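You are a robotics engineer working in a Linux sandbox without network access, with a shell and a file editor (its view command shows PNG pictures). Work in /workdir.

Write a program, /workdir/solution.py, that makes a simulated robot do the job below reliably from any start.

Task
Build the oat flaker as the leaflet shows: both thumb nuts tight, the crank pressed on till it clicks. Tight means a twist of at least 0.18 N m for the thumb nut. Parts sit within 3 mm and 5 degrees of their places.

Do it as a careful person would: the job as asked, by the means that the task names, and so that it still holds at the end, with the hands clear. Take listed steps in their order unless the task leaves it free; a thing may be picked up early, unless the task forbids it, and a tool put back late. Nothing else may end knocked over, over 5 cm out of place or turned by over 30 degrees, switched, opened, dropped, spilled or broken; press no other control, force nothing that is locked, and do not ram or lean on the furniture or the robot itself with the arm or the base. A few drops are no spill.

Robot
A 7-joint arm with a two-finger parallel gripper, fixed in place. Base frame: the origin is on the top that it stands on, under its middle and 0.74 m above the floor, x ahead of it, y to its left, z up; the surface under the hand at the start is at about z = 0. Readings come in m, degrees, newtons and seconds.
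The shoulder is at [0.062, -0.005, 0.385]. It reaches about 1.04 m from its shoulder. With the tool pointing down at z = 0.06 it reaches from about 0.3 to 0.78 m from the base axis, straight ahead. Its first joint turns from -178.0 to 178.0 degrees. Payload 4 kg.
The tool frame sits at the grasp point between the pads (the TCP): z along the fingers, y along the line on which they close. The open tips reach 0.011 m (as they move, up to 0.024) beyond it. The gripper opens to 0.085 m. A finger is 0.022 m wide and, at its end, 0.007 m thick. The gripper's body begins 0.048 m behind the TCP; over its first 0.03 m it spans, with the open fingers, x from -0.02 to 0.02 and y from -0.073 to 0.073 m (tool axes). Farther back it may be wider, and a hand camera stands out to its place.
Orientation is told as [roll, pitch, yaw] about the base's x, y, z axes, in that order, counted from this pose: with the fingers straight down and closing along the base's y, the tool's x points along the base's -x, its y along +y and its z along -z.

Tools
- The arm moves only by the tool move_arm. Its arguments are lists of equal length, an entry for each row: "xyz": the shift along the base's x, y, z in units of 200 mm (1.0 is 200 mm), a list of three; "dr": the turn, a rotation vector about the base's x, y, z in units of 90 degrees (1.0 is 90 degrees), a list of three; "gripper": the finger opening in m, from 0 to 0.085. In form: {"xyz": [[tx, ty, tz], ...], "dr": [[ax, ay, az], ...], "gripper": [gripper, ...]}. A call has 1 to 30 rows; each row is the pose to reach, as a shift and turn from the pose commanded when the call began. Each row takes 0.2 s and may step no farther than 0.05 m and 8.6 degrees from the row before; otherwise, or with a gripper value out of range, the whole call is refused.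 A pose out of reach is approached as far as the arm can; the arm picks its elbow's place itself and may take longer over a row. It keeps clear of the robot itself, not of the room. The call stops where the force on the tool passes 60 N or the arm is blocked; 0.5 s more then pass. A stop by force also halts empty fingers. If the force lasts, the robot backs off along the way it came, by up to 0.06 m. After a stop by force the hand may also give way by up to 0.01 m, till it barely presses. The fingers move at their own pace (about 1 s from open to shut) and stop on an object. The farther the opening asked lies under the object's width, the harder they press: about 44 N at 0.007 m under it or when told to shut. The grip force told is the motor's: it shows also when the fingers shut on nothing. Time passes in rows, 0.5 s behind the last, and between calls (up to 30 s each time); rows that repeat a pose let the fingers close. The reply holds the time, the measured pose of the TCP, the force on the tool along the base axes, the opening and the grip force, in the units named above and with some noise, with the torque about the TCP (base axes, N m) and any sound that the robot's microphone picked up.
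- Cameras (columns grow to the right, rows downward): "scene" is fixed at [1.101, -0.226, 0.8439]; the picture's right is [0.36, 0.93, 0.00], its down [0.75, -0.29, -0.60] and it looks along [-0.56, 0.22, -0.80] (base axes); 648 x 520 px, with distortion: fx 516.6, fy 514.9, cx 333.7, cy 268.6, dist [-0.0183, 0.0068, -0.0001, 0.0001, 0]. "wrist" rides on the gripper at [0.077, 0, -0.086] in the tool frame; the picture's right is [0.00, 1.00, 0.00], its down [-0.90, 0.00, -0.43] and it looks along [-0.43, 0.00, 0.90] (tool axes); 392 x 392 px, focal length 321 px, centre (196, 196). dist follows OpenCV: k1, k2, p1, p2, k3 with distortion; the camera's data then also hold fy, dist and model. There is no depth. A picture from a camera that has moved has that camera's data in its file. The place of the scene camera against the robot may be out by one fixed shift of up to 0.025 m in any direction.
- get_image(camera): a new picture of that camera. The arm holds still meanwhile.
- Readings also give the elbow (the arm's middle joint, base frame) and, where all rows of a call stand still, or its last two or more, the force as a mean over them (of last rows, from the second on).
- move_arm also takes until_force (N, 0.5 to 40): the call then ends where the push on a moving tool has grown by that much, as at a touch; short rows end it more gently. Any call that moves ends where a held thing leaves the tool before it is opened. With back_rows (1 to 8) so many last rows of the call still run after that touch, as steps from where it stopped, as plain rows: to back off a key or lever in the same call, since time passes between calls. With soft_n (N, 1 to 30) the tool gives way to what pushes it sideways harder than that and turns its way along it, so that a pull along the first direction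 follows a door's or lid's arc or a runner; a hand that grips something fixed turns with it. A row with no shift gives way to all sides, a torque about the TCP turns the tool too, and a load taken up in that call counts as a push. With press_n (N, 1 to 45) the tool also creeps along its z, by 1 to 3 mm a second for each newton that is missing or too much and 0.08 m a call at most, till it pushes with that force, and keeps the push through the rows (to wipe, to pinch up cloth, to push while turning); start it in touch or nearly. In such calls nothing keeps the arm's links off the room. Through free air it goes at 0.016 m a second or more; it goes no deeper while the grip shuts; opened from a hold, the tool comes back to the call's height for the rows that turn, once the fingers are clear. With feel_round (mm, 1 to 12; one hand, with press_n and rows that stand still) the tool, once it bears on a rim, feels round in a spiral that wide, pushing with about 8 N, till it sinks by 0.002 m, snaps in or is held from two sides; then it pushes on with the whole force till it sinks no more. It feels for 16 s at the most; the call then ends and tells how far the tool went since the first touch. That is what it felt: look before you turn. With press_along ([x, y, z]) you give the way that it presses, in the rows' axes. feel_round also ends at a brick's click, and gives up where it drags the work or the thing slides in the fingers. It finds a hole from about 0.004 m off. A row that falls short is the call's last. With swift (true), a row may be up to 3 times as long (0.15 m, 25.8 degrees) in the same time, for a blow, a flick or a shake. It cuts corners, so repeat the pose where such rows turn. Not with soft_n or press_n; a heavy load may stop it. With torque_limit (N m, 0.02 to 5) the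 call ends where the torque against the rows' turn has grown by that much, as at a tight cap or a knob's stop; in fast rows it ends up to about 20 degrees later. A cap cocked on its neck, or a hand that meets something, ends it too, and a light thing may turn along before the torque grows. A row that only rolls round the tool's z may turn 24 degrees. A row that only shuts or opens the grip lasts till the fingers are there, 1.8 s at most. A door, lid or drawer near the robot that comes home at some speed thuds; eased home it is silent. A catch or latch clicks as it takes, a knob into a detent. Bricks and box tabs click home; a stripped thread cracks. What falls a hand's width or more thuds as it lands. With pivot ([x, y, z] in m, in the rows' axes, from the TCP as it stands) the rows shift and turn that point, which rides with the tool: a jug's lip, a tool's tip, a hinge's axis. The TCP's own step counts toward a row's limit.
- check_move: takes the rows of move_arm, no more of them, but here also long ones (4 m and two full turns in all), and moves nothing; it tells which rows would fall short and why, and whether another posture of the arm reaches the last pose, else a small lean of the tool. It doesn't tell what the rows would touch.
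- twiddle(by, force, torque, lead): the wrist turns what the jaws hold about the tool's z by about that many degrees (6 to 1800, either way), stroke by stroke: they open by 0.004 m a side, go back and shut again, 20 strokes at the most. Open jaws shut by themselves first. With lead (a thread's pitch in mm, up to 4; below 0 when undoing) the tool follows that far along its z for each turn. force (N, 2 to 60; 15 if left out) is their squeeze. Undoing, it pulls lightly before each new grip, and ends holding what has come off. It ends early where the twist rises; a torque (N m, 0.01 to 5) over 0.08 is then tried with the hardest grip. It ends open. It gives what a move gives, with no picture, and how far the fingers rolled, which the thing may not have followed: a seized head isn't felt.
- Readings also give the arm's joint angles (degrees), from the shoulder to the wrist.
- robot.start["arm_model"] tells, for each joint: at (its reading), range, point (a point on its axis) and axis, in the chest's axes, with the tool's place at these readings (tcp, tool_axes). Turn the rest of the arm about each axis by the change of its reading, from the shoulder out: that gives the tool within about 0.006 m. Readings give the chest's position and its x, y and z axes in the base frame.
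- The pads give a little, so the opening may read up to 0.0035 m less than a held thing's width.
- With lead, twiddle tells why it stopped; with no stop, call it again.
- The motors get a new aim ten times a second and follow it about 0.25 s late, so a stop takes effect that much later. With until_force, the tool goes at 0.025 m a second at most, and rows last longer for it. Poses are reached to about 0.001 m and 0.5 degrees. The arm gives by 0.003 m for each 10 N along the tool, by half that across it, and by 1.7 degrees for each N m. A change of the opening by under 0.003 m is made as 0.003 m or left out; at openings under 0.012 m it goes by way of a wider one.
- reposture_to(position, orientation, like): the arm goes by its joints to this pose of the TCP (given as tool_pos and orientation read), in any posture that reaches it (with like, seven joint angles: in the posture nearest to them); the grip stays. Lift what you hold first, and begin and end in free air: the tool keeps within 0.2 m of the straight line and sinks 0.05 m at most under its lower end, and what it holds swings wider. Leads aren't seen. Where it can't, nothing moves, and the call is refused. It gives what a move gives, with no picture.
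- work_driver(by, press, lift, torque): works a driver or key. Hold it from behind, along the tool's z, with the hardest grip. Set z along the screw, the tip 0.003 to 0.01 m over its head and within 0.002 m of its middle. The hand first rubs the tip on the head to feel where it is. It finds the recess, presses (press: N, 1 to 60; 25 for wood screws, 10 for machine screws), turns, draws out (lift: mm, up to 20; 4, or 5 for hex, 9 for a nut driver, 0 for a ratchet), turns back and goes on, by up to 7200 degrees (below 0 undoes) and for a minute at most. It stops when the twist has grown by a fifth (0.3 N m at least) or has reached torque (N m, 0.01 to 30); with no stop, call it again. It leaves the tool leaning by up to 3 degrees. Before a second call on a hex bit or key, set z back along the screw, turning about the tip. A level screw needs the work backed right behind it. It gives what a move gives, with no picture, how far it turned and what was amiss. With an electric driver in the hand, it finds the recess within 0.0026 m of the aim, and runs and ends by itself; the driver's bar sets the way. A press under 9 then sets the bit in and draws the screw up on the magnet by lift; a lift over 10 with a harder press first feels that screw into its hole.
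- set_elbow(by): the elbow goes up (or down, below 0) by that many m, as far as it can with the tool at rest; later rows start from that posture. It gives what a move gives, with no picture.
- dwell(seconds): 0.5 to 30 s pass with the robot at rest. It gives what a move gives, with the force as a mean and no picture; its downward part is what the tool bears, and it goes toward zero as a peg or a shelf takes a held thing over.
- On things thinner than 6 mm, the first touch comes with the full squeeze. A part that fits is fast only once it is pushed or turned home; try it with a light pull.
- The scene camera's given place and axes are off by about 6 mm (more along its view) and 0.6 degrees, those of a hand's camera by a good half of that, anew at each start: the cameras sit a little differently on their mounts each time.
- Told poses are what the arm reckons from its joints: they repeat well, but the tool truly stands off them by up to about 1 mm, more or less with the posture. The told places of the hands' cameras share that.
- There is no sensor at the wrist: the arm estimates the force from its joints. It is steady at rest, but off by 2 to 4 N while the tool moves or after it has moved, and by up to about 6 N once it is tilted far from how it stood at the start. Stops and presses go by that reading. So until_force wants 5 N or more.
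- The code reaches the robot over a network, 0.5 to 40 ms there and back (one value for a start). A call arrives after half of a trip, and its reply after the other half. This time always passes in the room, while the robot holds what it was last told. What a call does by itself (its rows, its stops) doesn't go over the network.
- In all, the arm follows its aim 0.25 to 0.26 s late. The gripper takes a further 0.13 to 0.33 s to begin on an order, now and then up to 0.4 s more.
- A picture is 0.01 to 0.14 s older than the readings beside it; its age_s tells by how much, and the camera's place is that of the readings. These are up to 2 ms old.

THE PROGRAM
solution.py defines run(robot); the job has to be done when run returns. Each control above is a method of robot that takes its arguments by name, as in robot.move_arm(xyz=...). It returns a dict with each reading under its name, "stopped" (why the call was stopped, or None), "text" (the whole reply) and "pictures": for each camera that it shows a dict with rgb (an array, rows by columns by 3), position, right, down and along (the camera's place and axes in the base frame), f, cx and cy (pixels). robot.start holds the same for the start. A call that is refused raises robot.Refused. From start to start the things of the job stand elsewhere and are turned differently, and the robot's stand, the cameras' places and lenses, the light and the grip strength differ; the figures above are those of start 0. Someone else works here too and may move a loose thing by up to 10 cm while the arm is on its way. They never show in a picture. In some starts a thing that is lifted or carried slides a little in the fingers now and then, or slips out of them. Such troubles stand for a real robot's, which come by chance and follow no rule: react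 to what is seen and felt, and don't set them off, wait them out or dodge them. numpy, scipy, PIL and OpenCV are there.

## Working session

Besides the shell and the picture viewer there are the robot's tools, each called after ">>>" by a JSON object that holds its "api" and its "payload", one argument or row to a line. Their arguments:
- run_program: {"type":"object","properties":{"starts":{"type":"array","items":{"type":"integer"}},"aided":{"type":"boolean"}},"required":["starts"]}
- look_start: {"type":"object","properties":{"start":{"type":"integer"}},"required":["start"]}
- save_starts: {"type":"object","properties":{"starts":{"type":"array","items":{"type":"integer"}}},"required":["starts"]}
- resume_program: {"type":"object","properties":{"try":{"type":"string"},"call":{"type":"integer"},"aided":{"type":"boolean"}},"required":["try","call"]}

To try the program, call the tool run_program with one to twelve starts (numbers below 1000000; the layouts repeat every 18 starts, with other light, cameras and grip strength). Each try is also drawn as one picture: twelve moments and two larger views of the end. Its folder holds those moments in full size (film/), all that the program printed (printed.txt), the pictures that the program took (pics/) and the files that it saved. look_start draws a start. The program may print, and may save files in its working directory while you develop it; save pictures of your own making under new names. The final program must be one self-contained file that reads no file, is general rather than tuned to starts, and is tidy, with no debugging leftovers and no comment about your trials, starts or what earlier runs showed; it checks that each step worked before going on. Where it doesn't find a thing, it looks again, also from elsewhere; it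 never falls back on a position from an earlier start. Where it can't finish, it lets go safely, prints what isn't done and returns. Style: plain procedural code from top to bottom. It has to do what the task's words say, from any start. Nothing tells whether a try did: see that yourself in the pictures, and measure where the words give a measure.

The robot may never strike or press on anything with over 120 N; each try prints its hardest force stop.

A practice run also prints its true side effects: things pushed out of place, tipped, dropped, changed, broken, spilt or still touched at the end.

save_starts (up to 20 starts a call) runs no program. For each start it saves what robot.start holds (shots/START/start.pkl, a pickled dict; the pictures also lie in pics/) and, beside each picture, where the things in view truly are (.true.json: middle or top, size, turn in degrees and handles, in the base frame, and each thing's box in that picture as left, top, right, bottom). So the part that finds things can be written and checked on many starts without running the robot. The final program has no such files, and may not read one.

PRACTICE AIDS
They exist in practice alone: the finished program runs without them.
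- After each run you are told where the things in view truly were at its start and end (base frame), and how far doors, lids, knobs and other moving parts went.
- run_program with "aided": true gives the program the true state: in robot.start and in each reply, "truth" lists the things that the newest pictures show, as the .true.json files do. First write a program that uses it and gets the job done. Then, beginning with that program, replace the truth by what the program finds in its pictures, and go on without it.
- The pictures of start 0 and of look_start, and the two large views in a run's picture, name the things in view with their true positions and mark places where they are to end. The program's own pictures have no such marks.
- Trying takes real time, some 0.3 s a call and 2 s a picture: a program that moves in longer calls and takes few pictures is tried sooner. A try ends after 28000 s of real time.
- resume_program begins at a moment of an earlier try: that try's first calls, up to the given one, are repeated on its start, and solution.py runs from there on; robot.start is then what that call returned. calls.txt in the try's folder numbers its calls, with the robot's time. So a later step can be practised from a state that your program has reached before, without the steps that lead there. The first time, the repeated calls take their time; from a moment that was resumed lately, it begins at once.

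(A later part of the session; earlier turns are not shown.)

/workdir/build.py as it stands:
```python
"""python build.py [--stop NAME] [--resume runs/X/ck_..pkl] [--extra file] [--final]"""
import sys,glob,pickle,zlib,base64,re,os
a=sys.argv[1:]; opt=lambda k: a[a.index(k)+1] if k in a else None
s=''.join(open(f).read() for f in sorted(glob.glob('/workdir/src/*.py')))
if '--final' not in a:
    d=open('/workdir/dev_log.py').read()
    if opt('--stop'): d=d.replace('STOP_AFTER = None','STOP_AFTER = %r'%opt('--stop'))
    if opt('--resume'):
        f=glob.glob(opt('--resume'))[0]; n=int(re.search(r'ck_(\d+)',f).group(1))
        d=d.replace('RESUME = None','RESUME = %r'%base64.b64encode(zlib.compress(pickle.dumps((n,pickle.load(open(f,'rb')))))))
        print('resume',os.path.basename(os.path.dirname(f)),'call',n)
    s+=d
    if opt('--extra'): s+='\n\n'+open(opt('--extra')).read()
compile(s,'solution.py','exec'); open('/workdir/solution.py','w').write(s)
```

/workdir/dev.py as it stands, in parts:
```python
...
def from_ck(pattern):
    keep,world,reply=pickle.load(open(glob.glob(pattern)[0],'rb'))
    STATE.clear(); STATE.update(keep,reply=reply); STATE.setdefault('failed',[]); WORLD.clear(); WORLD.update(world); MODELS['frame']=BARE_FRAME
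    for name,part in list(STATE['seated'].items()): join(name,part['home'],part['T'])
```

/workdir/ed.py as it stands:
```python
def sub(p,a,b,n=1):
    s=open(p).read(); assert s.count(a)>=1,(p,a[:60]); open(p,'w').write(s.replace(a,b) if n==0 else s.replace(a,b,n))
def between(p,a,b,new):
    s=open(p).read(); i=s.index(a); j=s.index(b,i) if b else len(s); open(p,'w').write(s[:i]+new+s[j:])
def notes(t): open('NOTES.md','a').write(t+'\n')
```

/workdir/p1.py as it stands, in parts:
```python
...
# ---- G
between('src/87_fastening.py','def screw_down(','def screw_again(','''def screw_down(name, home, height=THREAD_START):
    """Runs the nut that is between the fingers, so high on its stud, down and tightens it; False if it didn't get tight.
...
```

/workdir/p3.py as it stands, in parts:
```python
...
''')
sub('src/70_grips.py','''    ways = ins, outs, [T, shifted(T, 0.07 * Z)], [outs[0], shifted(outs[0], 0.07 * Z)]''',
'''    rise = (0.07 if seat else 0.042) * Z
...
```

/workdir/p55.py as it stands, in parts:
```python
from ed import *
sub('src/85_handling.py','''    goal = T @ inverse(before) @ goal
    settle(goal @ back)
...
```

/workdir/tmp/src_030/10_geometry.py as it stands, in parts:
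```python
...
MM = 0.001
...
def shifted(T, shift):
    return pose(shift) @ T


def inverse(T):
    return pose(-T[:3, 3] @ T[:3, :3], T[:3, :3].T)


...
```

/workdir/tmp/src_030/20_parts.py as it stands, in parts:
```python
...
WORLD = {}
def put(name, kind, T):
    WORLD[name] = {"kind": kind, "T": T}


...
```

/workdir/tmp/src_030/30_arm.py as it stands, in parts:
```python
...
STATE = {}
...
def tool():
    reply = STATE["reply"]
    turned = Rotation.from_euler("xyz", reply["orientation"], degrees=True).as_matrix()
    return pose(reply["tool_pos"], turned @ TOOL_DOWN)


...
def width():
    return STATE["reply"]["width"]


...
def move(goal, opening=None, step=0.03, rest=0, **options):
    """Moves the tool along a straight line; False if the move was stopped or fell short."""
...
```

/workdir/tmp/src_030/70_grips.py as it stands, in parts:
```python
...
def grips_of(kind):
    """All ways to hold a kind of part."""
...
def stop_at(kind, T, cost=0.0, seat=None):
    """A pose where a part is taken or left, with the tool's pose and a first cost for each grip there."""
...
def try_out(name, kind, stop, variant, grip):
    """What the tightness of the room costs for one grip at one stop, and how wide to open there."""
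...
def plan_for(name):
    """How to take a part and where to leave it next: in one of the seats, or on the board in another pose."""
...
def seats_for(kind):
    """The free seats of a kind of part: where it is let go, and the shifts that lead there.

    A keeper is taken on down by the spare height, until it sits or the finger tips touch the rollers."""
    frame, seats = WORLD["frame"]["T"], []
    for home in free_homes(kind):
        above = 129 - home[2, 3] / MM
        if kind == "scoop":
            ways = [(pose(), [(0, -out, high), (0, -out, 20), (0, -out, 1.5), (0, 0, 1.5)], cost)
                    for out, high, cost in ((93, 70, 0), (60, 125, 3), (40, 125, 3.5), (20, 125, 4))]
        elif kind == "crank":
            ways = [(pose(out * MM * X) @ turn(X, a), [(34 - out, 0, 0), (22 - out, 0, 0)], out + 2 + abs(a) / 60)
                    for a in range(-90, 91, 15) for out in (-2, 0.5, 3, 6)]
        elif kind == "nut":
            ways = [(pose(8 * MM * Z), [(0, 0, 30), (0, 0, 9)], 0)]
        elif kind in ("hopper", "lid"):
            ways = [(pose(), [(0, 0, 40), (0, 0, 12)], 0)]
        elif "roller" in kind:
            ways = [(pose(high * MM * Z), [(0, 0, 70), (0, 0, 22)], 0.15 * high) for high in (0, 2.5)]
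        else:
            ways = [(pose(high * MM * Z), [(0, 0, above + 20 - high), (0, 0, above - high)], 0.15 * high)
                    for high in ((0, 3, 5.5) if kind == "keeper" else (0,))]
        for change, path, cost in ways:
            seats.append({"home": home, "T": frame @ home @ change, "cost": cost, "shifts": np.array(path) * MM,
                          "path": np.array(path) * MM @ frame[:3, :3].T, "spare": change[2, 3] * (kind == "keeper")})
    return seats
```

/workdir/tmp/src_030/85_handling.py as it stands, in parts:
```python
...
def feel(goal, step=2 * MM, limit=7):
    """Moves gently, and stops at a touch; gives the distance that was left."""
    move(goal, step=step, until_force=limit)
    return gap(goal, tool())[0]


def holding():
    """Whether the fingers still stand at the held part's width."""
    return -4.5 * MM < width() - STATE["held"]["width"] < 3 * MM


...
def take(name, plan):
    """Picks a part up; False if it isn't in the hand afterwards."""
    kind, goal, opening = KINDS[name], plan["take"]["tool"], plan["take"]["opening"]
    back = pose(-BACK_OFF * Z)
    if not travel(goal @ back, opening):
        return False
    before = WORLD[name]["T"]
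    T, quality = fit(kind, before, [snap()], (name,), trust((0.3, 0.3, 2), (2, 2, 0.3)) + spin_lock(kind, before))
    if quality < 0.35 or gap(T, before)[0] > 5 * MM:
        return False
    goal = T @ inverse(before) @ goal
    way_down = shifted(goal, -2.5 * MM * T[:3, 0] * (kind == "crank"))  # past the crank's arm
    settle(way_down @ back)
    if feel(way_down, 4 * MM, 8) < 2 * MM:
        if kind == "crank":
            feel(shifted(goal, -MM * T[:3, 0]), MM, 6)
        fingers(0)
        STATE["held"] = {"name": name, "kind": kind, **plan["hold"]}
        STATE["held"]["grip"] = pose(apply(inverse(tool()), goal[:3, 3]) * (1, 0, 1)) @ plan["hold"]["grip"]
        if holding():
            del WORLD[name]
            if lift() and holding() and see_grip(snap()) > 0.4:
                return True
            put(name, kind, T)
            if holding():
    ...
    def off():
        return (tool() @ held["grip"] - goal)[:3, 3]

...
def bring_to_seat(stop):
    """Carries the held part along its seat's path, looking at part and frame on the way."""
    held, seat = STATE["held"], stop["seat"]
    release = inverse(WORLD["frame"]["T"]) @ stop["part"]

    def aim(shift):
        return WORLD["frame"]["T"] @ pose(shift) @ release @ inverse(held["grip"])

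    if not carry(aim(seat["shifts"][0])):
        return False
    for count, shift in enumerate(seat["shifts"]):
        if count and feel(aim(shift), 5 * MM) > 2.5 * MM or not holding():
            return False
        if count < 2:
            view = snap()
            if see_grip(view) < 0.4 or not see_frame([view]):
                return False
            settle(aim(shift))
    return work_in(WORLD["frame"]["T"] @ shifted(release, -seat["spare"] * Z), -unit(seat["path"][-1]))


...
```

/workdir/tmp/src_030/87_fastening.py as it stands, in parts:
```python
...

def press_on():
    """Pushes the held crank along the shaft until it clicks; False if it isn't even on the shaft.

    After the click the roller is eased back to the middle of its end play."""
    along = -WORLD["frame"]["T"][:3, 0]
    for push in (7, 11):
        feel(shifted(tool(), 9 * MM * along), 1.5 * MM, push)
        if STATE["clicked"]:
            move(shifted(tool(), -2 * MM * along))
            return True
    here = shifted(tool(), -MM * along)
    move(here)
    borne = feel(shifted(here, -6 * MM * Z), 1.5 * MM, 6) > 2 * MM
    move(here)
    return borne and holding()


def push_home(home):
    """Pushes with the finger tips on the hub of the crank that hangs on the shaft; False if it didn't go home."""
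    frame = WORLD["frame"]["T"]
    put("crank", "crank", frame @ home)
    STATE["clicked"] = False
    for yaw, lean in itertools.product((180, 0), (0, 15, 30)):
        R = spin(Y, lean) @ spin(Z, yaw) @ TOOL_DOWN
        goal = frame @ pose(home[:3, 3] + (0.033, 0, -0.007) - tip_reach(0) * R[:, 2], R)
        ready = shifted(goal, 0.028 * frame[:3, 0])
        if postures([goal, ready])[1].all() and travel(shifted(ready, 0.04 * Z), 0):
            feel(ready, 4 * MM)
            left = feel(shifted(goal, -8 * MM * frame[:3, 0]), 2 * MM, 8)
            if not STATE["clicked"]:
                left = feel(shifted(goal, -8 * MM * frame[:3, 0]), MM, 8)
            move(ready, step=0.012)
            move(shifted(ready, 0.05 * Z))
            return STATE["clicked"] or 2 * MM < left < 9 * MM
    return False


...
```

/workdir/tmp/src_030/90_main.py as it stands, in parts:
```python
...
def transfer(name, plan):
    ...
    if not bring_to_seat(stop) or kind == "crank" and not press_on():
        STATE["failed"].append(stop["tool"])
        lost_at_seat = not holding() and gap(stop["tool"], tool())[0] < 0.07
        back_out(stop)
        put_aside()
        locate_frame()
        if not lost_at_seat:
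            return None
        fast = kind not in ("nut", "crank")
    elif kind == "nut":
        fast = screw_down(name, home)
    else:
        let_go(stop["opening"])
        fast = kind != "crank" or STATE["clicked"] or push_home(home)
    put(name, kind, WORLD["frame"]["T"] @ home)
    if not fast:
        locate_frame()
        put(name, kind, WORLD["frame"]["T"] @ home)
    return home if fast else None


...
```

```bash
cd /workdir && cat > tmp/e_034.py <<'EOF'
import sys; sys.path.insert(0,'/workdir')
from ed import *
H='src/85_handling.py'; F='src/87_fastening.py'; M='src/90_main.py'; G='src/70_grips.py'
sub(H,'''    return -4.5 * MM < width() - STATE["held"]["width"] < 3 * MM
''','''    return max(STATE["held"]["width"] - 4.5 * MM, MM) < width() < STATE["held"]["width"] + 3 * MM
''')
sub(H,'''    way_down = shifted(goal, -2.5 * MM * T[:3, 0] * (kind == "crank"))  # past the crank's arm
''','''    way_down = shifted(goal, -2.5 * MM * T[:3, 0] * (kind == "crank"))
''')
sub(H,'''            feel(shifted(goal, -MM * T[:3, 0]), MM, 6)
''','''            feel(shifted(goal, 1.6 * MM * T[:3, 0]), MM, 6)
''')
sub(H,'''    """Picks a part up; False if it isn't in the hand afterwards."""
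''','''    """Picks a part up; False if it isn't in the hand afterwards.

    The fingers pass beside the crank's arm and then move up to it, to stay off the frame when the crank goes home."""
''')
sub(H,'''        if count and feel(aim(shift), 5 * MM) > 2.5 * MM or not holding():
            return False
''','''        left = feel(aim(shift), 5 * MM) if count else 0
        if left > (2.5 if STATE["reply"].get("stopped") else 5) * MM or not holding():
            return False
''')
between(F,'def press_on():','def push_home(','''def press_on():
    """Pushes the held crank along the shaft until it clicks; False if it doesn't, and a light pull draws it off.

    The roller is eased back to the middle of its end play."""
    along = -WORLD["frame"]["T"][:3, 0]
    for push in (7, 11):
        feel(shifted(tool(), 9 * MM * along), 1.5 * MM, push)
        if STATE["clicked"]:
            break
    move(shifted(tool(), -2 * MM * along))
    return STATE["clicked"] or holding() and feel(shifted(tool(), -12 * MM * along), 1.5 * MM, 6) > 4 * MM


''')
sub(M,'''        fast = kind not in ("nut", "crank")
''','''        fast = kind not in ("nut", "crank")
''')
sub(M,'''        fast = kind != "crank" or STATE["clicked"] or push_home(home)
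''','''        fast = True
''')
sub(G,'''[(34 - out, 0, 0), (22 - out, 0, 0)], out + 2 + abs(a) / 60)
                    for a in range(-90, 91, 15) for out in (-2, 0.5, 3, 6)]''','''[(34 - out, 0, 0), (22 - out, 0, 0)], cost + abs(a) / 60)
                    for a in range(-90, 91, 15) for out, cost in ((0.5, 2.5), (2, 5.5))]''')
notes('applied after 033: crank slide +1.6, seats out (0.5,2), press_on pull test, holding>1mm, bring_to_seat lag')
EOF
python tmp/e_034.py && python build.py && cat t36.py; ls runs/02[5679]_*/ck_*_crank.pkl runs/031_*/ck_*_crank.pkl | wc -l; ls runs/029_start72/ck*
```

```text
"""why no plan?"""
exec(open('dev.py').read())
import sys,re,collections
def world_at(run,n,name):
    from_ck(sorted(glob.glob(f'runs/{run}/ck_*'))[0])
    S=[s for s in snaps_of(run) if s['n']<=n]
    views=[restore(s) for s in S[-2:]]; STATE['held']=None
    found=recognise(name,middle_of(name),views,anywhere=False); T=found['T']
    if KINDS[name] in ('nut','bearing'): T=which_way_round(name,T,views)[0]
    put(name,KINDS[name],T); return views
def why(name,kind,stop,variant,grip):
    T, across, seat = stop["tools"][variant, grip], grips_of(kind)["width"][grip], stop["seat"]
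    pts=apply(T, hand_shape(across + 6 * MM)["fine"])
    if clearance(pts, (name,), 2 * MM) < MM:
        return 'hits '+','.join(n for n in WORLD if n!=name and clearance(pts,[m for m in WORLD if m!=n],2*MM)<MM)
    ins, outs = way_in(T, seat), way_in(T, None)
    ways = ins, outs, [T, shifted(T, 0.07 * Z)], [outs[0], shifted(outs[0], 0.07 * Z)]
    paths = [np.concatenate([line(a, b, 0.02) for a, b in zip(way, way[1:])]) for way in ways]
    q, ok = postures(ins[0])
    if not ok[0]: return 'approach unreachable'
    for k,p in enumerate(paths):
        qq,ok=postures(p,q[0])
        if not ok.all(): return f'path {k} unreachable'
        if not links_clear(qq): return f'path {k} links'
    return 'good' if np.isfinite(try_out(name,kind,stop,variant,grip)[0]) else 'room'
if __name__=='__main__':
  for run,n,name in eval(sys.argv[1]):
    views=world_at(run,n,name); kind=KINDS[name]; T=WORLD[name]['T']
    print(run,name,f1(1e3*middle_of(name)),'board',f1(1e3*apply(inverse(WORLD['board']['T']),middle_of(name))),'up',f1(10*T[2,:3]),'x',f1(10*T[:3,0]),'y',f1(10*T[:3,1]))
    st=stop_at(kind,T); ok=np.argwhere(np.isfinite(st['costs'])); print(' reachable',len(ok),collections.Counter(why(name,kind,st,v,g) for v,g in ok))
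    p=plan_for(name); print(' plan',p and (p['cost'],p['transfers']))
    tile([draw(v,K=2) for v in views],2,f'tmp/v_{run}.png')
38
runs/029_start72/ck_0028_scoop.pkl
runs/029_start72/ck_0083_bearing1.pkl
runs/029_start72/ck_0117_bearing2.pkl
runs/029_start72/ck_0172_idleroller.pkl
runs/029_start72/ck_0205_driveroller.pkl
runs/029_start72/ck_0233_keeper1.pkl
runs/029_start72/ck_0265_keeper2.pkl
runs/029_start72/ck_0298_bridge.pkl
runs/029_start72/ck_0329_nut1.pkl
runs/029_start72/ck_0385_nut2.pkl
runs/029_start72/ck_0461_hopper.pkl
runs/029_start72/ck_0497_lid.pkl
runs/029_start72/ck_0524_crank.pkl
runs/029_start72/ck_0557_end.pkl
```

```bash
cd /workdir && cat dev.py | head -60; cat > t52.py <<'EOF'
"""crank plans at all crank checkpoints"""
exec(open('dev.py').read())
import sys
fs=sorted(glob.glob('runs/02[5679]_*/ck_*_crank.pkl')+glob.glob('runs/031_*/ck_*_crank.pkl'))[int(sys.argv[1])::2]
for f in fs:
    from_ck(f); STATE['failed']=[]
    if 'crank' not in WORLD: print(f,'no crank'); continue
    seats=seats_for('crank'); best=[]
    g=grips_of('crank')
    for seat in seats:
        st=stop_at('crank',seat['T'],seat['cost'],seat)
        for v,gi in sorted(map(tuple,np.argwhere(np.isfinite(st['costs']))),key=lambda a:-g['G'][a[1]][0,3])[:12]:
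            c,_=try_out('crank','crank',st,v,gi)
            if np.isfinite(c): best.append((round(c+st['costs'][v,gi]+g['cost'][gi],1),round(1e3*(inverse(WORLD['frame']['T'])@seat['T'])[0,3]-63,1),int(gi)))
    best.sort()
    p=plan_for('crank')
    print(f[5:17],len(best),[(float(a),float(b),c) for a,b,c in best[:3]],p and (round(float(p['cost']),1),p['transfers']),flush=True)
EOF
(python t52.py 0 > tmp/t52_0.txt 2>&1 &) ; timeout 570 python t52.py 1 > tmp/t52_1.txt 2>&1; cat tmp/t52_0.txt tmp/t52_1.txt
```

```text
import os,glob,pickle,json,time
os.environ['OMP_NUM_THREADS']='1'; os.environ['OPENBLAS_NUM_THREADS']='1'
for _f in sorted(glob.glob('/workdir/src/*.py')): exec(compile(open(_f).read(),_f,'exec'))
class FakeRobot:
    def __init__(s,start): s.start=start
def truth_of(i):
    t={}
    for j in (i%18,i%18+18):
        for c in ('scene','wrist'):
            for k,x in enumerate(json.load(open(f'/workdir/shots/{j}/pics/000_{c}.true.json'))['things']):
                if not any(y['name']==x['name'] and np.abs(np.array(y['centre'])-x['centre']).max()<0.004 for y in t.values()): t[len(t)]=x
    if i%18==8: t[99]=dict(name='flaker board',centre=[0.468,0.1,0.011],yaw=44,tilt=0)
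    return list(t.values())
def data_of(i):
    f={0:'009_start18',12:'009_start30'}.get(i, f'010_start{i}' if i<9 else f'011_start{i}')
    d=pickle.load(open(f'/workdir/runs/{f}/data.pkl','rb'))
    for v in d['survey']+d['frame']+[v for _,vs in d['close'] for v in vs]:
        if v: v['rgb']=v['rgb'].astype(np.float32); v['tone']=16*np.sqrt(v['rgb']+10); v['holding']=()
    connect(FakeRobot(d['start'])); STATE['mount']=STATE['told mount']=d['mount']
    put('board','board',d['board'])
    for v in d['survey']+d['frame']+[v for _,vs in d['close'] for v in vs]: sort_colours(v)
    return d
def tile(ims,n,path):
    ims=[np.clip(i,0,255).astype(np.uint8) for i in ims]
    while len(ims)%n: ims.append(ims[0]*0)
    cv2.imwrite(path,np.vstack([np.hstack(ims[i:i+n]) for i in range(0,len(ims),n)])[:,:,::-1])

KIND={'flaker frame':'frame','flake scoop':'scoop','bearing bar':'bearing','keeper bar':'keeper','drive roller':'drive roller','idle roller':'idle roller','bridge plate':'bridge','hopper':'hopper','hopper lid':'lid','thumb nut':'nut','crank handle':'crank','flaker board':'board','flaker leaflet':'leaflet'}
def truth_pose(t):
    k=KIND[t['name']]; R=spin(Z,t['yaw'])
    if k=='crank': R=R@spin(Z,-90)@spin(X,90)
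    if 'roller' in k: R=R@spin(Z,90)
    if k=='board': return pose((*t['centre'][:2],0),R)
    return pose(np.array(t['centre'])-R@MODELS[k]['middle'],R)
def draw(view,things=None,K=1,skipself=True):
    im=cv2.resize(np.clip(view['rgb'],0,255).astype(np.uint8),None,fx=K,fy=K,interpolation=cv2.INTER_CUBIC)
    for name,th in (things or WORLD).items():
        if th['kind'] in ('table','stand','rest','cradle'): continue
        sh=MODELS[th['kind']]; idx,c=outline(sh,th['T'],view,(name,id(sh)))
        for u in (pixels(view,apply(th['T'],sh['point'][idx]))+0.5)*K-0.5: cv2.circle(im,tuple(int(round(x)) for x in u),0 if K<2 else 1,(255,0,255),-1)
    return im

def classes(v):
    C=np.array([(255,120,0),(255,255,0),(0,200,0),(255,0,0),(200,200,200),(0,80,80),(200,0,200),(20,40,110)],float)
    return np.einsum('chw,ck->hwk',v['colours'].reshape(8,392,392),C).clip(0,255)

def snaps_of(run):
    out=[]
    with open(f'/workdir/runs/{run}/snaps.pkl','rb') as f:
        while True:
            try: out.append(pickle.load(f))
            except EOFError: return out
def restore(s, mount=None):
    """view and world as at that snap"""
    if 'arm' not in STATE: connect(FakeRobot(pickle.load(open('/workdir/shots/15/start.pkl','rb'))))
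    WORLD.clear(); WORLD.update({n:dict(t) for n,t in s['world'].items()}); MODELS['frame']=BARE_FRAME; STATE['seated']={}
    for n,p in s['seated'].items(): join(n,p['home'],p['T'])
    STATE.update(held=s['held'] and dict(s['held']),mount=s['mount'] if mount is None else mount); STATE['told mount']=s['told mount']
    v=view_of(s['pic']); v.update(tool=s['tool'],opening=s['opening'],holding=())
    if s['held']: v['holding']=((MODELS[s['held']['kind']],s['tool']@s['held']['grip']),)
025_start0/c 73 [(7.7, 0.5, 586), (8.1, 0.5, 322), (8.1, 0.5, 646)] (10.7, 1)
025_start11/ 64 [(7.2, 0.5, 318), (7.7, 0.5, 642), (7.8, 0.5, 322)] (11.4, 1)
025_start2/c 86 [(7.7, 0.5, 322), (7.7, 0.5, 646), (7.9, 0.5, 261)] (10.5, 1)
025_start6/c 68 [(7.6, 0.5, 318), (7.6, 0.5, 642), (8.0, 0.5, 315)] (18.3, 2)
025_start8/c 12 [(10.8, 2.0, 315), (10.8, 2.0, 318), (10.9, 2.0, 255)] None
026_start46/ 42 [(8.1, 0.5, 322), (8.1, 0.5, 646), (8.7, 0.5, 261)] (11.3, 1)
026_start53/ 40 [(7.2, 0.5, 318), (7.5, 0.5, 318), (7.5, 0.5, 642)] (11.3, 1)
027_start56/ 88 [(7.8, 0.5, 318), (7.9, 0.5, 322), (7.9, 0.5, 586)] (11.2, 1)
027_start58/ 72 [(7.6, 0.5, 586), (8.1, 0.5, 261), (8.1, 0.5, 322)] (16.0, 2)
027_start60/ 33 [(7.3, 0.5, 318), (7.8, 0.5, 642), (8.0, 0.5, 315)] (18.1, 2)
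027_start65/ 63 [(7.6, 0.5, 318), (7.8, 0.5, 322), (7.8, 0.5, 646)] (12.0, 1)
027_start68/ 61 [(6.9, 0.5, 642), (7.2, 0.5, 318), (7.4, 0.5, 318)] (15.3, 2)
029_start72/ 70 [(7.6, 0.5, 586), (7.8, 0.5, 322), (7.8, 0.5, 646)] (11.2, 1)
029_start75/ 90 [(7.4, 0.5, 583), (7.6, 0.5, 642), (7.9, 0.5, 258)] (15.7, 2)
029_start79/ 62 [(7.7, 0.5, 318), (7.8, 0.5, 322), (7.8, 0.5, 646)] (15.4, 2)
029_start82/ 63 [(7.4, 0.5, 586), (7.9, 0.5, 261), (8.1, 0.5, 322)] (11.0, 1)
029_start85/ 72 [(7.5, 0.5, 586), (7.9, 0.5, 322), (7.9, 0.5, 646)] (12.6, 1)
029_start88/ 100 [(7.1, 0.5, 642), (7.3, 0.5, 318), (7.6, 0.5, 318)] (11.3, 1)
031_start118 42 [(8.2, 0.5, 322), (8.2, 0.5, 646), (8.5, 0.5, 320)] (15.5, 2)
025_start1/c 61 [(7.0, 0.5, 642), (7.5, 0.5, 318), (7.5, 0.5, 318)] (14.8, 2)
025_start13/ 77 [(7.7, 0.5, 586), (8.1, 0.5, 322), (8.1, 0.5, 646)] (11.0, 1)
025_start3/c 93 [(7.3, 0.5, 583), (7.4, 0.5, 642), (7.8, 0.5, 258)] (15.6, 2)
025_start7/c 64 [(7.3, 0.5, 318), (7.8, 0.5, 322), (7.8, 0.5, 642)] (15.1, 2)
026_start41/ 88 [(7.2, 0.5, 318), (7.7, 0.5, 642), (7.8, 0.5, 322)] (14.9, 2)
026_start49/ 75 [(7.6, 0.5, 586), (8.1, 0.5, 261), (8.2, 0.5, 322)] (10.1, 1)
027_start54/ 73 [(7.7, 0.5, 586), (8.0, 0.5, 322), (8.0, 0.5, 646)] (10.7, 1)
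027_start57/ 99 [(7.2, 0.5, 583), (7.4, 0.5, 642), (7.7, 0.5, 258)] (15.3, 2)
027_start59/ 88 [(7.2, 0.5, 318), (7.7, 0.5, 642), (7.8, 0.5, 284)] (14.8, 2)
027_start63/ 84 [(7.9, 0.5, 322), (7.9, 0.5, 646), (8.0, 0.5, 646)] (14.9, 2)
027_start67/ 79 [(7.4, 0.5, 586), (7.9, 0.5, 261), (8.1, 0.5, 322)] (12.4, 1)
027_start70/ 102 [(7.1, 0.5, 642), (7.3, 0.5, 318), (7.6, 0.5, 318)] (15.6, 2)
029_start73/ 61 [(7.0, 0.5, 642), (7.5, 0.5, 318), (7.5, 0.5, 318)] (14.9, 2)
029_start77/ 88 [(7.2, 0.5, 318), (7.6, 0.5, 322), (7.6, 0.5, 646)] (14.8, 2)
029_start80/ 22 [(8.5, 0.5, 315), (8.5, 0.5, 318), (8.6, 0.5, 255)] (19.4, 2)
029_start84/ 63 [(7.5, 0.5, 258), (7.5, 0.5, 583), (8.1, 0.5, 646)] (10.4, 1)
029_start87/ 72 [(7.3, 0.5, 642), (7.5, 0.5, 608), (7.6, 0.5, 281)] (14.8, 2)
029_start89/ 41 [(7.3, 0.5, 318), (7.5, 0.5, 318), (7.5, 0.5, 642)] (11.5, 1)
031_start121 79 [(7.7, 0.5, 586), (8.1, 0.5, 322), (8.1, 0.5, 646)] (11.1, 1)
```

```bash
cd /workdir && grep -l "plan crank None" runs/*/log.txt; for r in 025_start8 029_start80; do echo == $r; sed -n '/INSTALL crank/,$p' runs/$r/log.txt | grep -v "feel left\|recognise" | cut -c1-170 | head -60; done
```

```text
runs/023_start2/log.txt
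runs/029_start85/log.txt
== 025_start8
1320s #522 INSTALL crank
1328s #526   locate crank True turn[-0.1 4.1 -0.2] shift[-0.4 -0.3 -1.2] ERR[0.6 0.0 0.1] tilt 90/90
1328s #526   plan crank cost 18.4 x2 w20 G[1.4 20.9 -0.0] dir[1.2 -9.9 0.0] tilts 7,7 open 34 20s
1359s #534    grip q=0.76 turn[0.0 0.0 -0.0] shift[-0.3 -0.3 0.0] ERR[0.5 0.9 -0.1] tilt 90/90
1359s #534   take crank True w 0.0198 F 44.0
1362s #536    grip q=0.81 turn[0.0 0.0 0.0] shift[-0.2 -0.2 0.0] ERR[-0.1 1.0 -0.3] tilt 90/91
1369s #541   let_go None
1369s #541   set_down True
1372s #545   locate crank True turn[-0.0 0.0 0.1] shift[1.1 -0.8 -0.0] ERR[0.5 0.3 0.0] tilt 90/90
1372s #545   plan crank cost 14.2 x1 w20 G[7.5 20.9 -0.0] dir[-2.6 -9.7 0.0] tilts 15,47 open 34 15s
1398s #553    grip q=0.57 turn[0.0 0.0 -0.0] shift[-0.0 -0.2 0.0] ERR[0.6 1.1 0.1] tilt 90/90
1398s #553   take crank True w 0.0198 F 43.8
1419s #558    grip q=0.59 turn[0.0 0.0 -0.0] shift[-0.1 -0.1 -0.0] ERR[-0.2 0.6 -0.1] tilt 90/90
1419s #558    frame True turn[-0.0 0.0 -0.4] shift[-2.9 0.8 0.0] ERR[-3.3 -0.1 -0.3] tilt 0/0
1423s #562    grip q=0.58 turn[0.0 0.0 -0.0] shift[0.0 -0.1 -0.0] ERR[-0.3 0.5 -0.0] tilt 90/90
1423s #562    frame True turn[0.0 -0.0 0.6] shift[0.7 0.1 -0.0] ERR[-2.7 -0.2 -0.5] tilt 0/0
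1425s #565    move_arm stopped: stopped in row 5: the force on the tool changed by as much as  F [0.2, 0.7, -1.4] w 0.0198 {}
1426s #566    move_arm stopped: stopped in row 3: it sank and bears again, or is held from two F [-0.8, 0.8, -1.3] w 0.0198 {'the tool went since the first touch': [0.001
1426s #566      moved (tool axes) [-13.5 -0.6 5.2]
1440s #567   bring_to_seat True
1440s #568    move_arm stopped: stopped in row 4: the force on the tool changed by as much as  F [-0.2, 0.0, 0.3] w 0.0198 {}
1442s #569   press_on True
1444s #571   let_go None
1451s #576    frame True turn[-0.0 0.0 -0.5] shift[1.4 -1.0 -0.0] ERR[0.9 0.7 -0.6] tilt 0/0
1451s #576   check_seat crank True turn[0.0 0.0 0.0] shift[1.0 0.0 0.0] seen turn[-5.6 -0.1 -1.3] shift[1.0 0.7 -1.1] ERR[1.5 -2.9 1.3] tilt 90/90
1451s #576 INSTALLED crank
== 029_start80
1362s #581 INSTALL crank
1369s #585   locate crank True turn[-0.7 1.0 -0.7] shift[-1.2 1.4 0.1] ERR[-1.0 1.8 0.0] tilt 90/90
1369s #585   plan crank cost 18.1 x2 w20 G[1.4 20.9 -0.0] dir[1.2 -9.9 0.0] tilts 7,7 open 34 21s
1404s #595    grip q=0.81 turn[0.0 -0.0 0.0] shift[0.2 -0.0 -0.0] ERR[-0.2 -1.2 -0.6] tilt 91/91
1404s #595   take crank True w 0.0201 F 35.0
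1407s #597    grip q=0.86 turn[0.0 -0.0 -0.0] shift[-0.0 -0.0 -0.0] ERR[-0.4 -1.3 -0.4] tilt 90/90
1414s #601   let_go None
1414s #601   set_down True
1418s #605   locate crank True turn[0.0 0.1 0.2] shift[-0.5 1.1 -0.3] ERR[-0.6 1.4 0.2] tilt 90/90
1418s #605   plan crank cost 13.9 x1 w20 G[7.5 20.9 -0.0] dir[-2.6 -9.7 0.0] tilts 15,47 open 34 14s
1444s #614    grip q=0.63 turn[0.0 -0.0 0.1] shift[0.7 0.0 -0.0] ERR[0.0 -1.8 -1.1] tilt 90/90
1444s #614   take crank True w 0.0201 F 35.0
1470s #619    grip q=0.73 turn[-0.0 -0.0 0.0] shift[-0.0 -0.0 -0.0] ERR[0.2 0.2 0.7] tilt 90/90
1470s #619    frame True turn[-0.0 -0.0 -1.3] shift[-1.0 1.9 -0.0] ERR[-1.0 0.3 -0.5] tilt 0/0
1473s #623    grip q=0.72 turn[-0.0 -0.0 0.0] shift[-0.0 -0.0 -0.0] ERR[1.0 0.0 -0.3] tilt 90/90
1473s #623    frame False turn[0.0 0.0 0.0] shift[0.0 0.0 0.0] ERR[-1.0 0.3 -0.5] tilt 0/0
1473s #623   bring_to_seat False
1491s #628    move_arm stopped: stopped in row 9: the held thing left the tool; the commanded  F [1.6, -0.1, -1.2] w 0.0 {}
1494s #628    travel failed
1494s #628   set_down False
1494s #628   put_aside None
1498s #632    frame True turn[0.0 0.0 1.2] shift[1.4 -1.4 0.0] ERR[-1.4 -0.5 -0.2] tilt 0/0
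1498s #632   locate_frame None
1521s #646   board turn[-0.0 0.0 0.1] shift[-0.1 0.4 0.0]
1546s #660   locate crank True  ERR[-0.9 -0.0 0.1] tilt 90/90
1546s #660   plan crank cost 14.8 x1 w20 G[7.5 20.9 -0.0] dir[-2.6 -9.7 0.0] tilts 15,47 open 34 17s
1584s #670    move_arm stopped: stopped in row 6: the held thing left the tool; the commanded  F [0.0, -1.8, 0.2] w 0.0 {}
1589s #672   take crank False w 0.0339 F 0.0
1599s #680   locate crank True turn[-0.0 -0.0 11.0] shift[9.1 -13.3 0.1] ERR[0.1 1.3 0.2] tilt 90/90
1599s #680   plan crank cost 14.7 x1 w20 G[7.5 20.9 -0.0] dir[-2.6 -9.7 0.0] tilts 15,47 open 34 20s
1632s #688    grip q=0.79 turn[0.0 1.6 -0.0] shift[-1.1 0.0 2.8] ERR[-3.4 -0.9 3.2] tilt 92/90
1632s #688   take crank True w 0.0201 F 35.1
1678s #693    grip q=0.86 turn[-0.0 0.0 -0.0] shift[0.1 0.0 -0.0] ERR[-2.7 -1.5 3.0] tilt 90/89
1678s #693    frame True turn[-0.0 -0.0 -0.2] shift[0.2 0.4 -0.0] ERR[-0.8 -1.0 -0.2] tilt 0/0
1682s #697    grip q=0.84 turn[-0.0 0.0 -0.0] shift[0.1 -0.0 -0.0] ERR[-3.5 -1.9 2.8] tilt 90/89
1682s #697    frame True turn[-0.0 0.0 -0.1] shift[0.1 -0.2 0.0] ERR[-0.9 -1.2 -0.1] tilt 0/0
1683s #700    move_arm stopped: stopped in row 5: the force on the tool changed by as much as  F [1.5, -0.4, -0.7] w 0.0201 {}
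1685s #701    move_arm stopped: stopped in row 3: it sank and bears again, or is held from two F [1.1, -1.8, -0.5] w 0.0201 {'the tool went since the first touch': [0.014
1685s #701      moved (tool axes) turn[-0.1 -0.5 -0.3] shift[14.0 1.5 5.5]
1689s #701   bring_to_seat True
1689s #702    move_arm stopped: stopped in row 4: the force on the tool changed by as much as  F [1.5, -0.9, -0.3] w 0.0201 {}
1692s #703   press_on True
1694s #705   let_go None
1701s #709    frame True turn[0.0 0.0 0.2] shift[-0.1 0.0 0.0] ERR[0.5 -0.9 -1.0] tilt 0/0
1701s #709   check_seat crank True turn[0.0 0.0 0.0] shift[1.2 0.0 0.0] seen turn[-2.5 0.2 2.4] shift[1.2 -1.2 0.1] ERR[-0.8 -0.8 1.3] tilt 90/90
1701s #709 INSTALLED crank
```

```bash
cd /workdir && python - <<'EOF'
from ed import *
sub('src/70_grips.py','for out, cost in ((0.5, 2.5), (2, 5.5))]','for out, cost in ((0.5, 2.5), (2, 5.5), (3.5, 8), (6, 12))]')
EOF
awk 'length>120' src/*.py; cat > t53.py <<'EOF'
exec(open('dev.py').read())
import sys
for r in sys.argv[1:]:
    f=glob.glob(f'runs/{r}/ck_*_crank.pkl')[0]
    from_ck(f); STATE['failed']=[]
    print(r,'frame',np.round(WORLD['frame']['T'][:3,3],3),'x',np.round(WORLD['frame']['T'][:3,0],2))
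    for k in range(3):
        p=plan_for('crank')
        if not p: print('None'); break
        s=p['leave']['seat']
        print('  ',round(p['cost'],1),p['transfers'],np.round(1e3*inverse(p['hold']['grip'])[:3,3],1),s and (round(1e3*(inverse(WORLD['frame']['T'])@s['T'])[0,3]-63,1),round(s['cost'],2)),flush=True)
        if s: break
        put('crank','crank',p['leave']['part'])
EOF
(python t53.py 025_start8 025_start6 027_start58 > tmp/a.txt 2>&1 &); python t53.py 029_start80 027_start60 031_start118; sleep 20; cat tmp/a.txt
```

```text
029_start80 frame [0.452 0.084 0.015] x [-0.99 -0.14  0.  ]
   19.4 2 [ 1.7 18.4 -0. ] None
   15.2 1 [ 7.5 20.9 -0. ] (np.float64(2.0), 6.25)
027_start60 frame [ 0.485 -0.369  0.014] x [-0.03 -1.    0.  ]
   18.1 2 [-1.5 20.4 -0. ] None
   13.4 1 [ 7.5 20.9 -0. ] (np.float64(2.0), 7.0)
031_start118 frame [ 0.538 -0.085  0.015] x [-0.69  0.72 -0.  ]
   15.5 2 [ 4.  20.4  5.5] None
   10.8 1 [ 7.5 20.9 -0. ] (np.float64(0.5), 3.75)
025_start8 frame [0.452 0.084 0.015] x [-0.99 -0.13  0.  ]
   21.1 2 [ 1.4 20.9 -0. ] None
   16.9 1 [ 7.5 20.9 -0. ] (np.float64(3.5), 8.75)
025_start6 frame [ 0.483 -0.381  0.013] x [-0.03 -1.   -0.02]
   18.3 2 [-1.9 18.5 -0. ] None
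   13.4 1 [ 7.5 20.9 -0. ] (np.float64(2.0), 7.0)
027_start58 frame [0.569 0.044 0.014] x [-0.85  0.52 -0.  ]
   16.0 2 [-0.8 17.9 -0. ] None
   11.6 1 [ 7.5 20.9 -0. ] (np.float64(0.5), 3.75)
```

```bash
cd /workdir && python build.py && cp -r src tmp/src_034 && python -c "
from ed import *
notes('Run 034 launched (dev aided; 98,96,100,103,94,91,95,105), backup tmp/src_034; afterwards: build.py --final + 12 fresh unaided (>=126)')"
```

```text
(no output)
```

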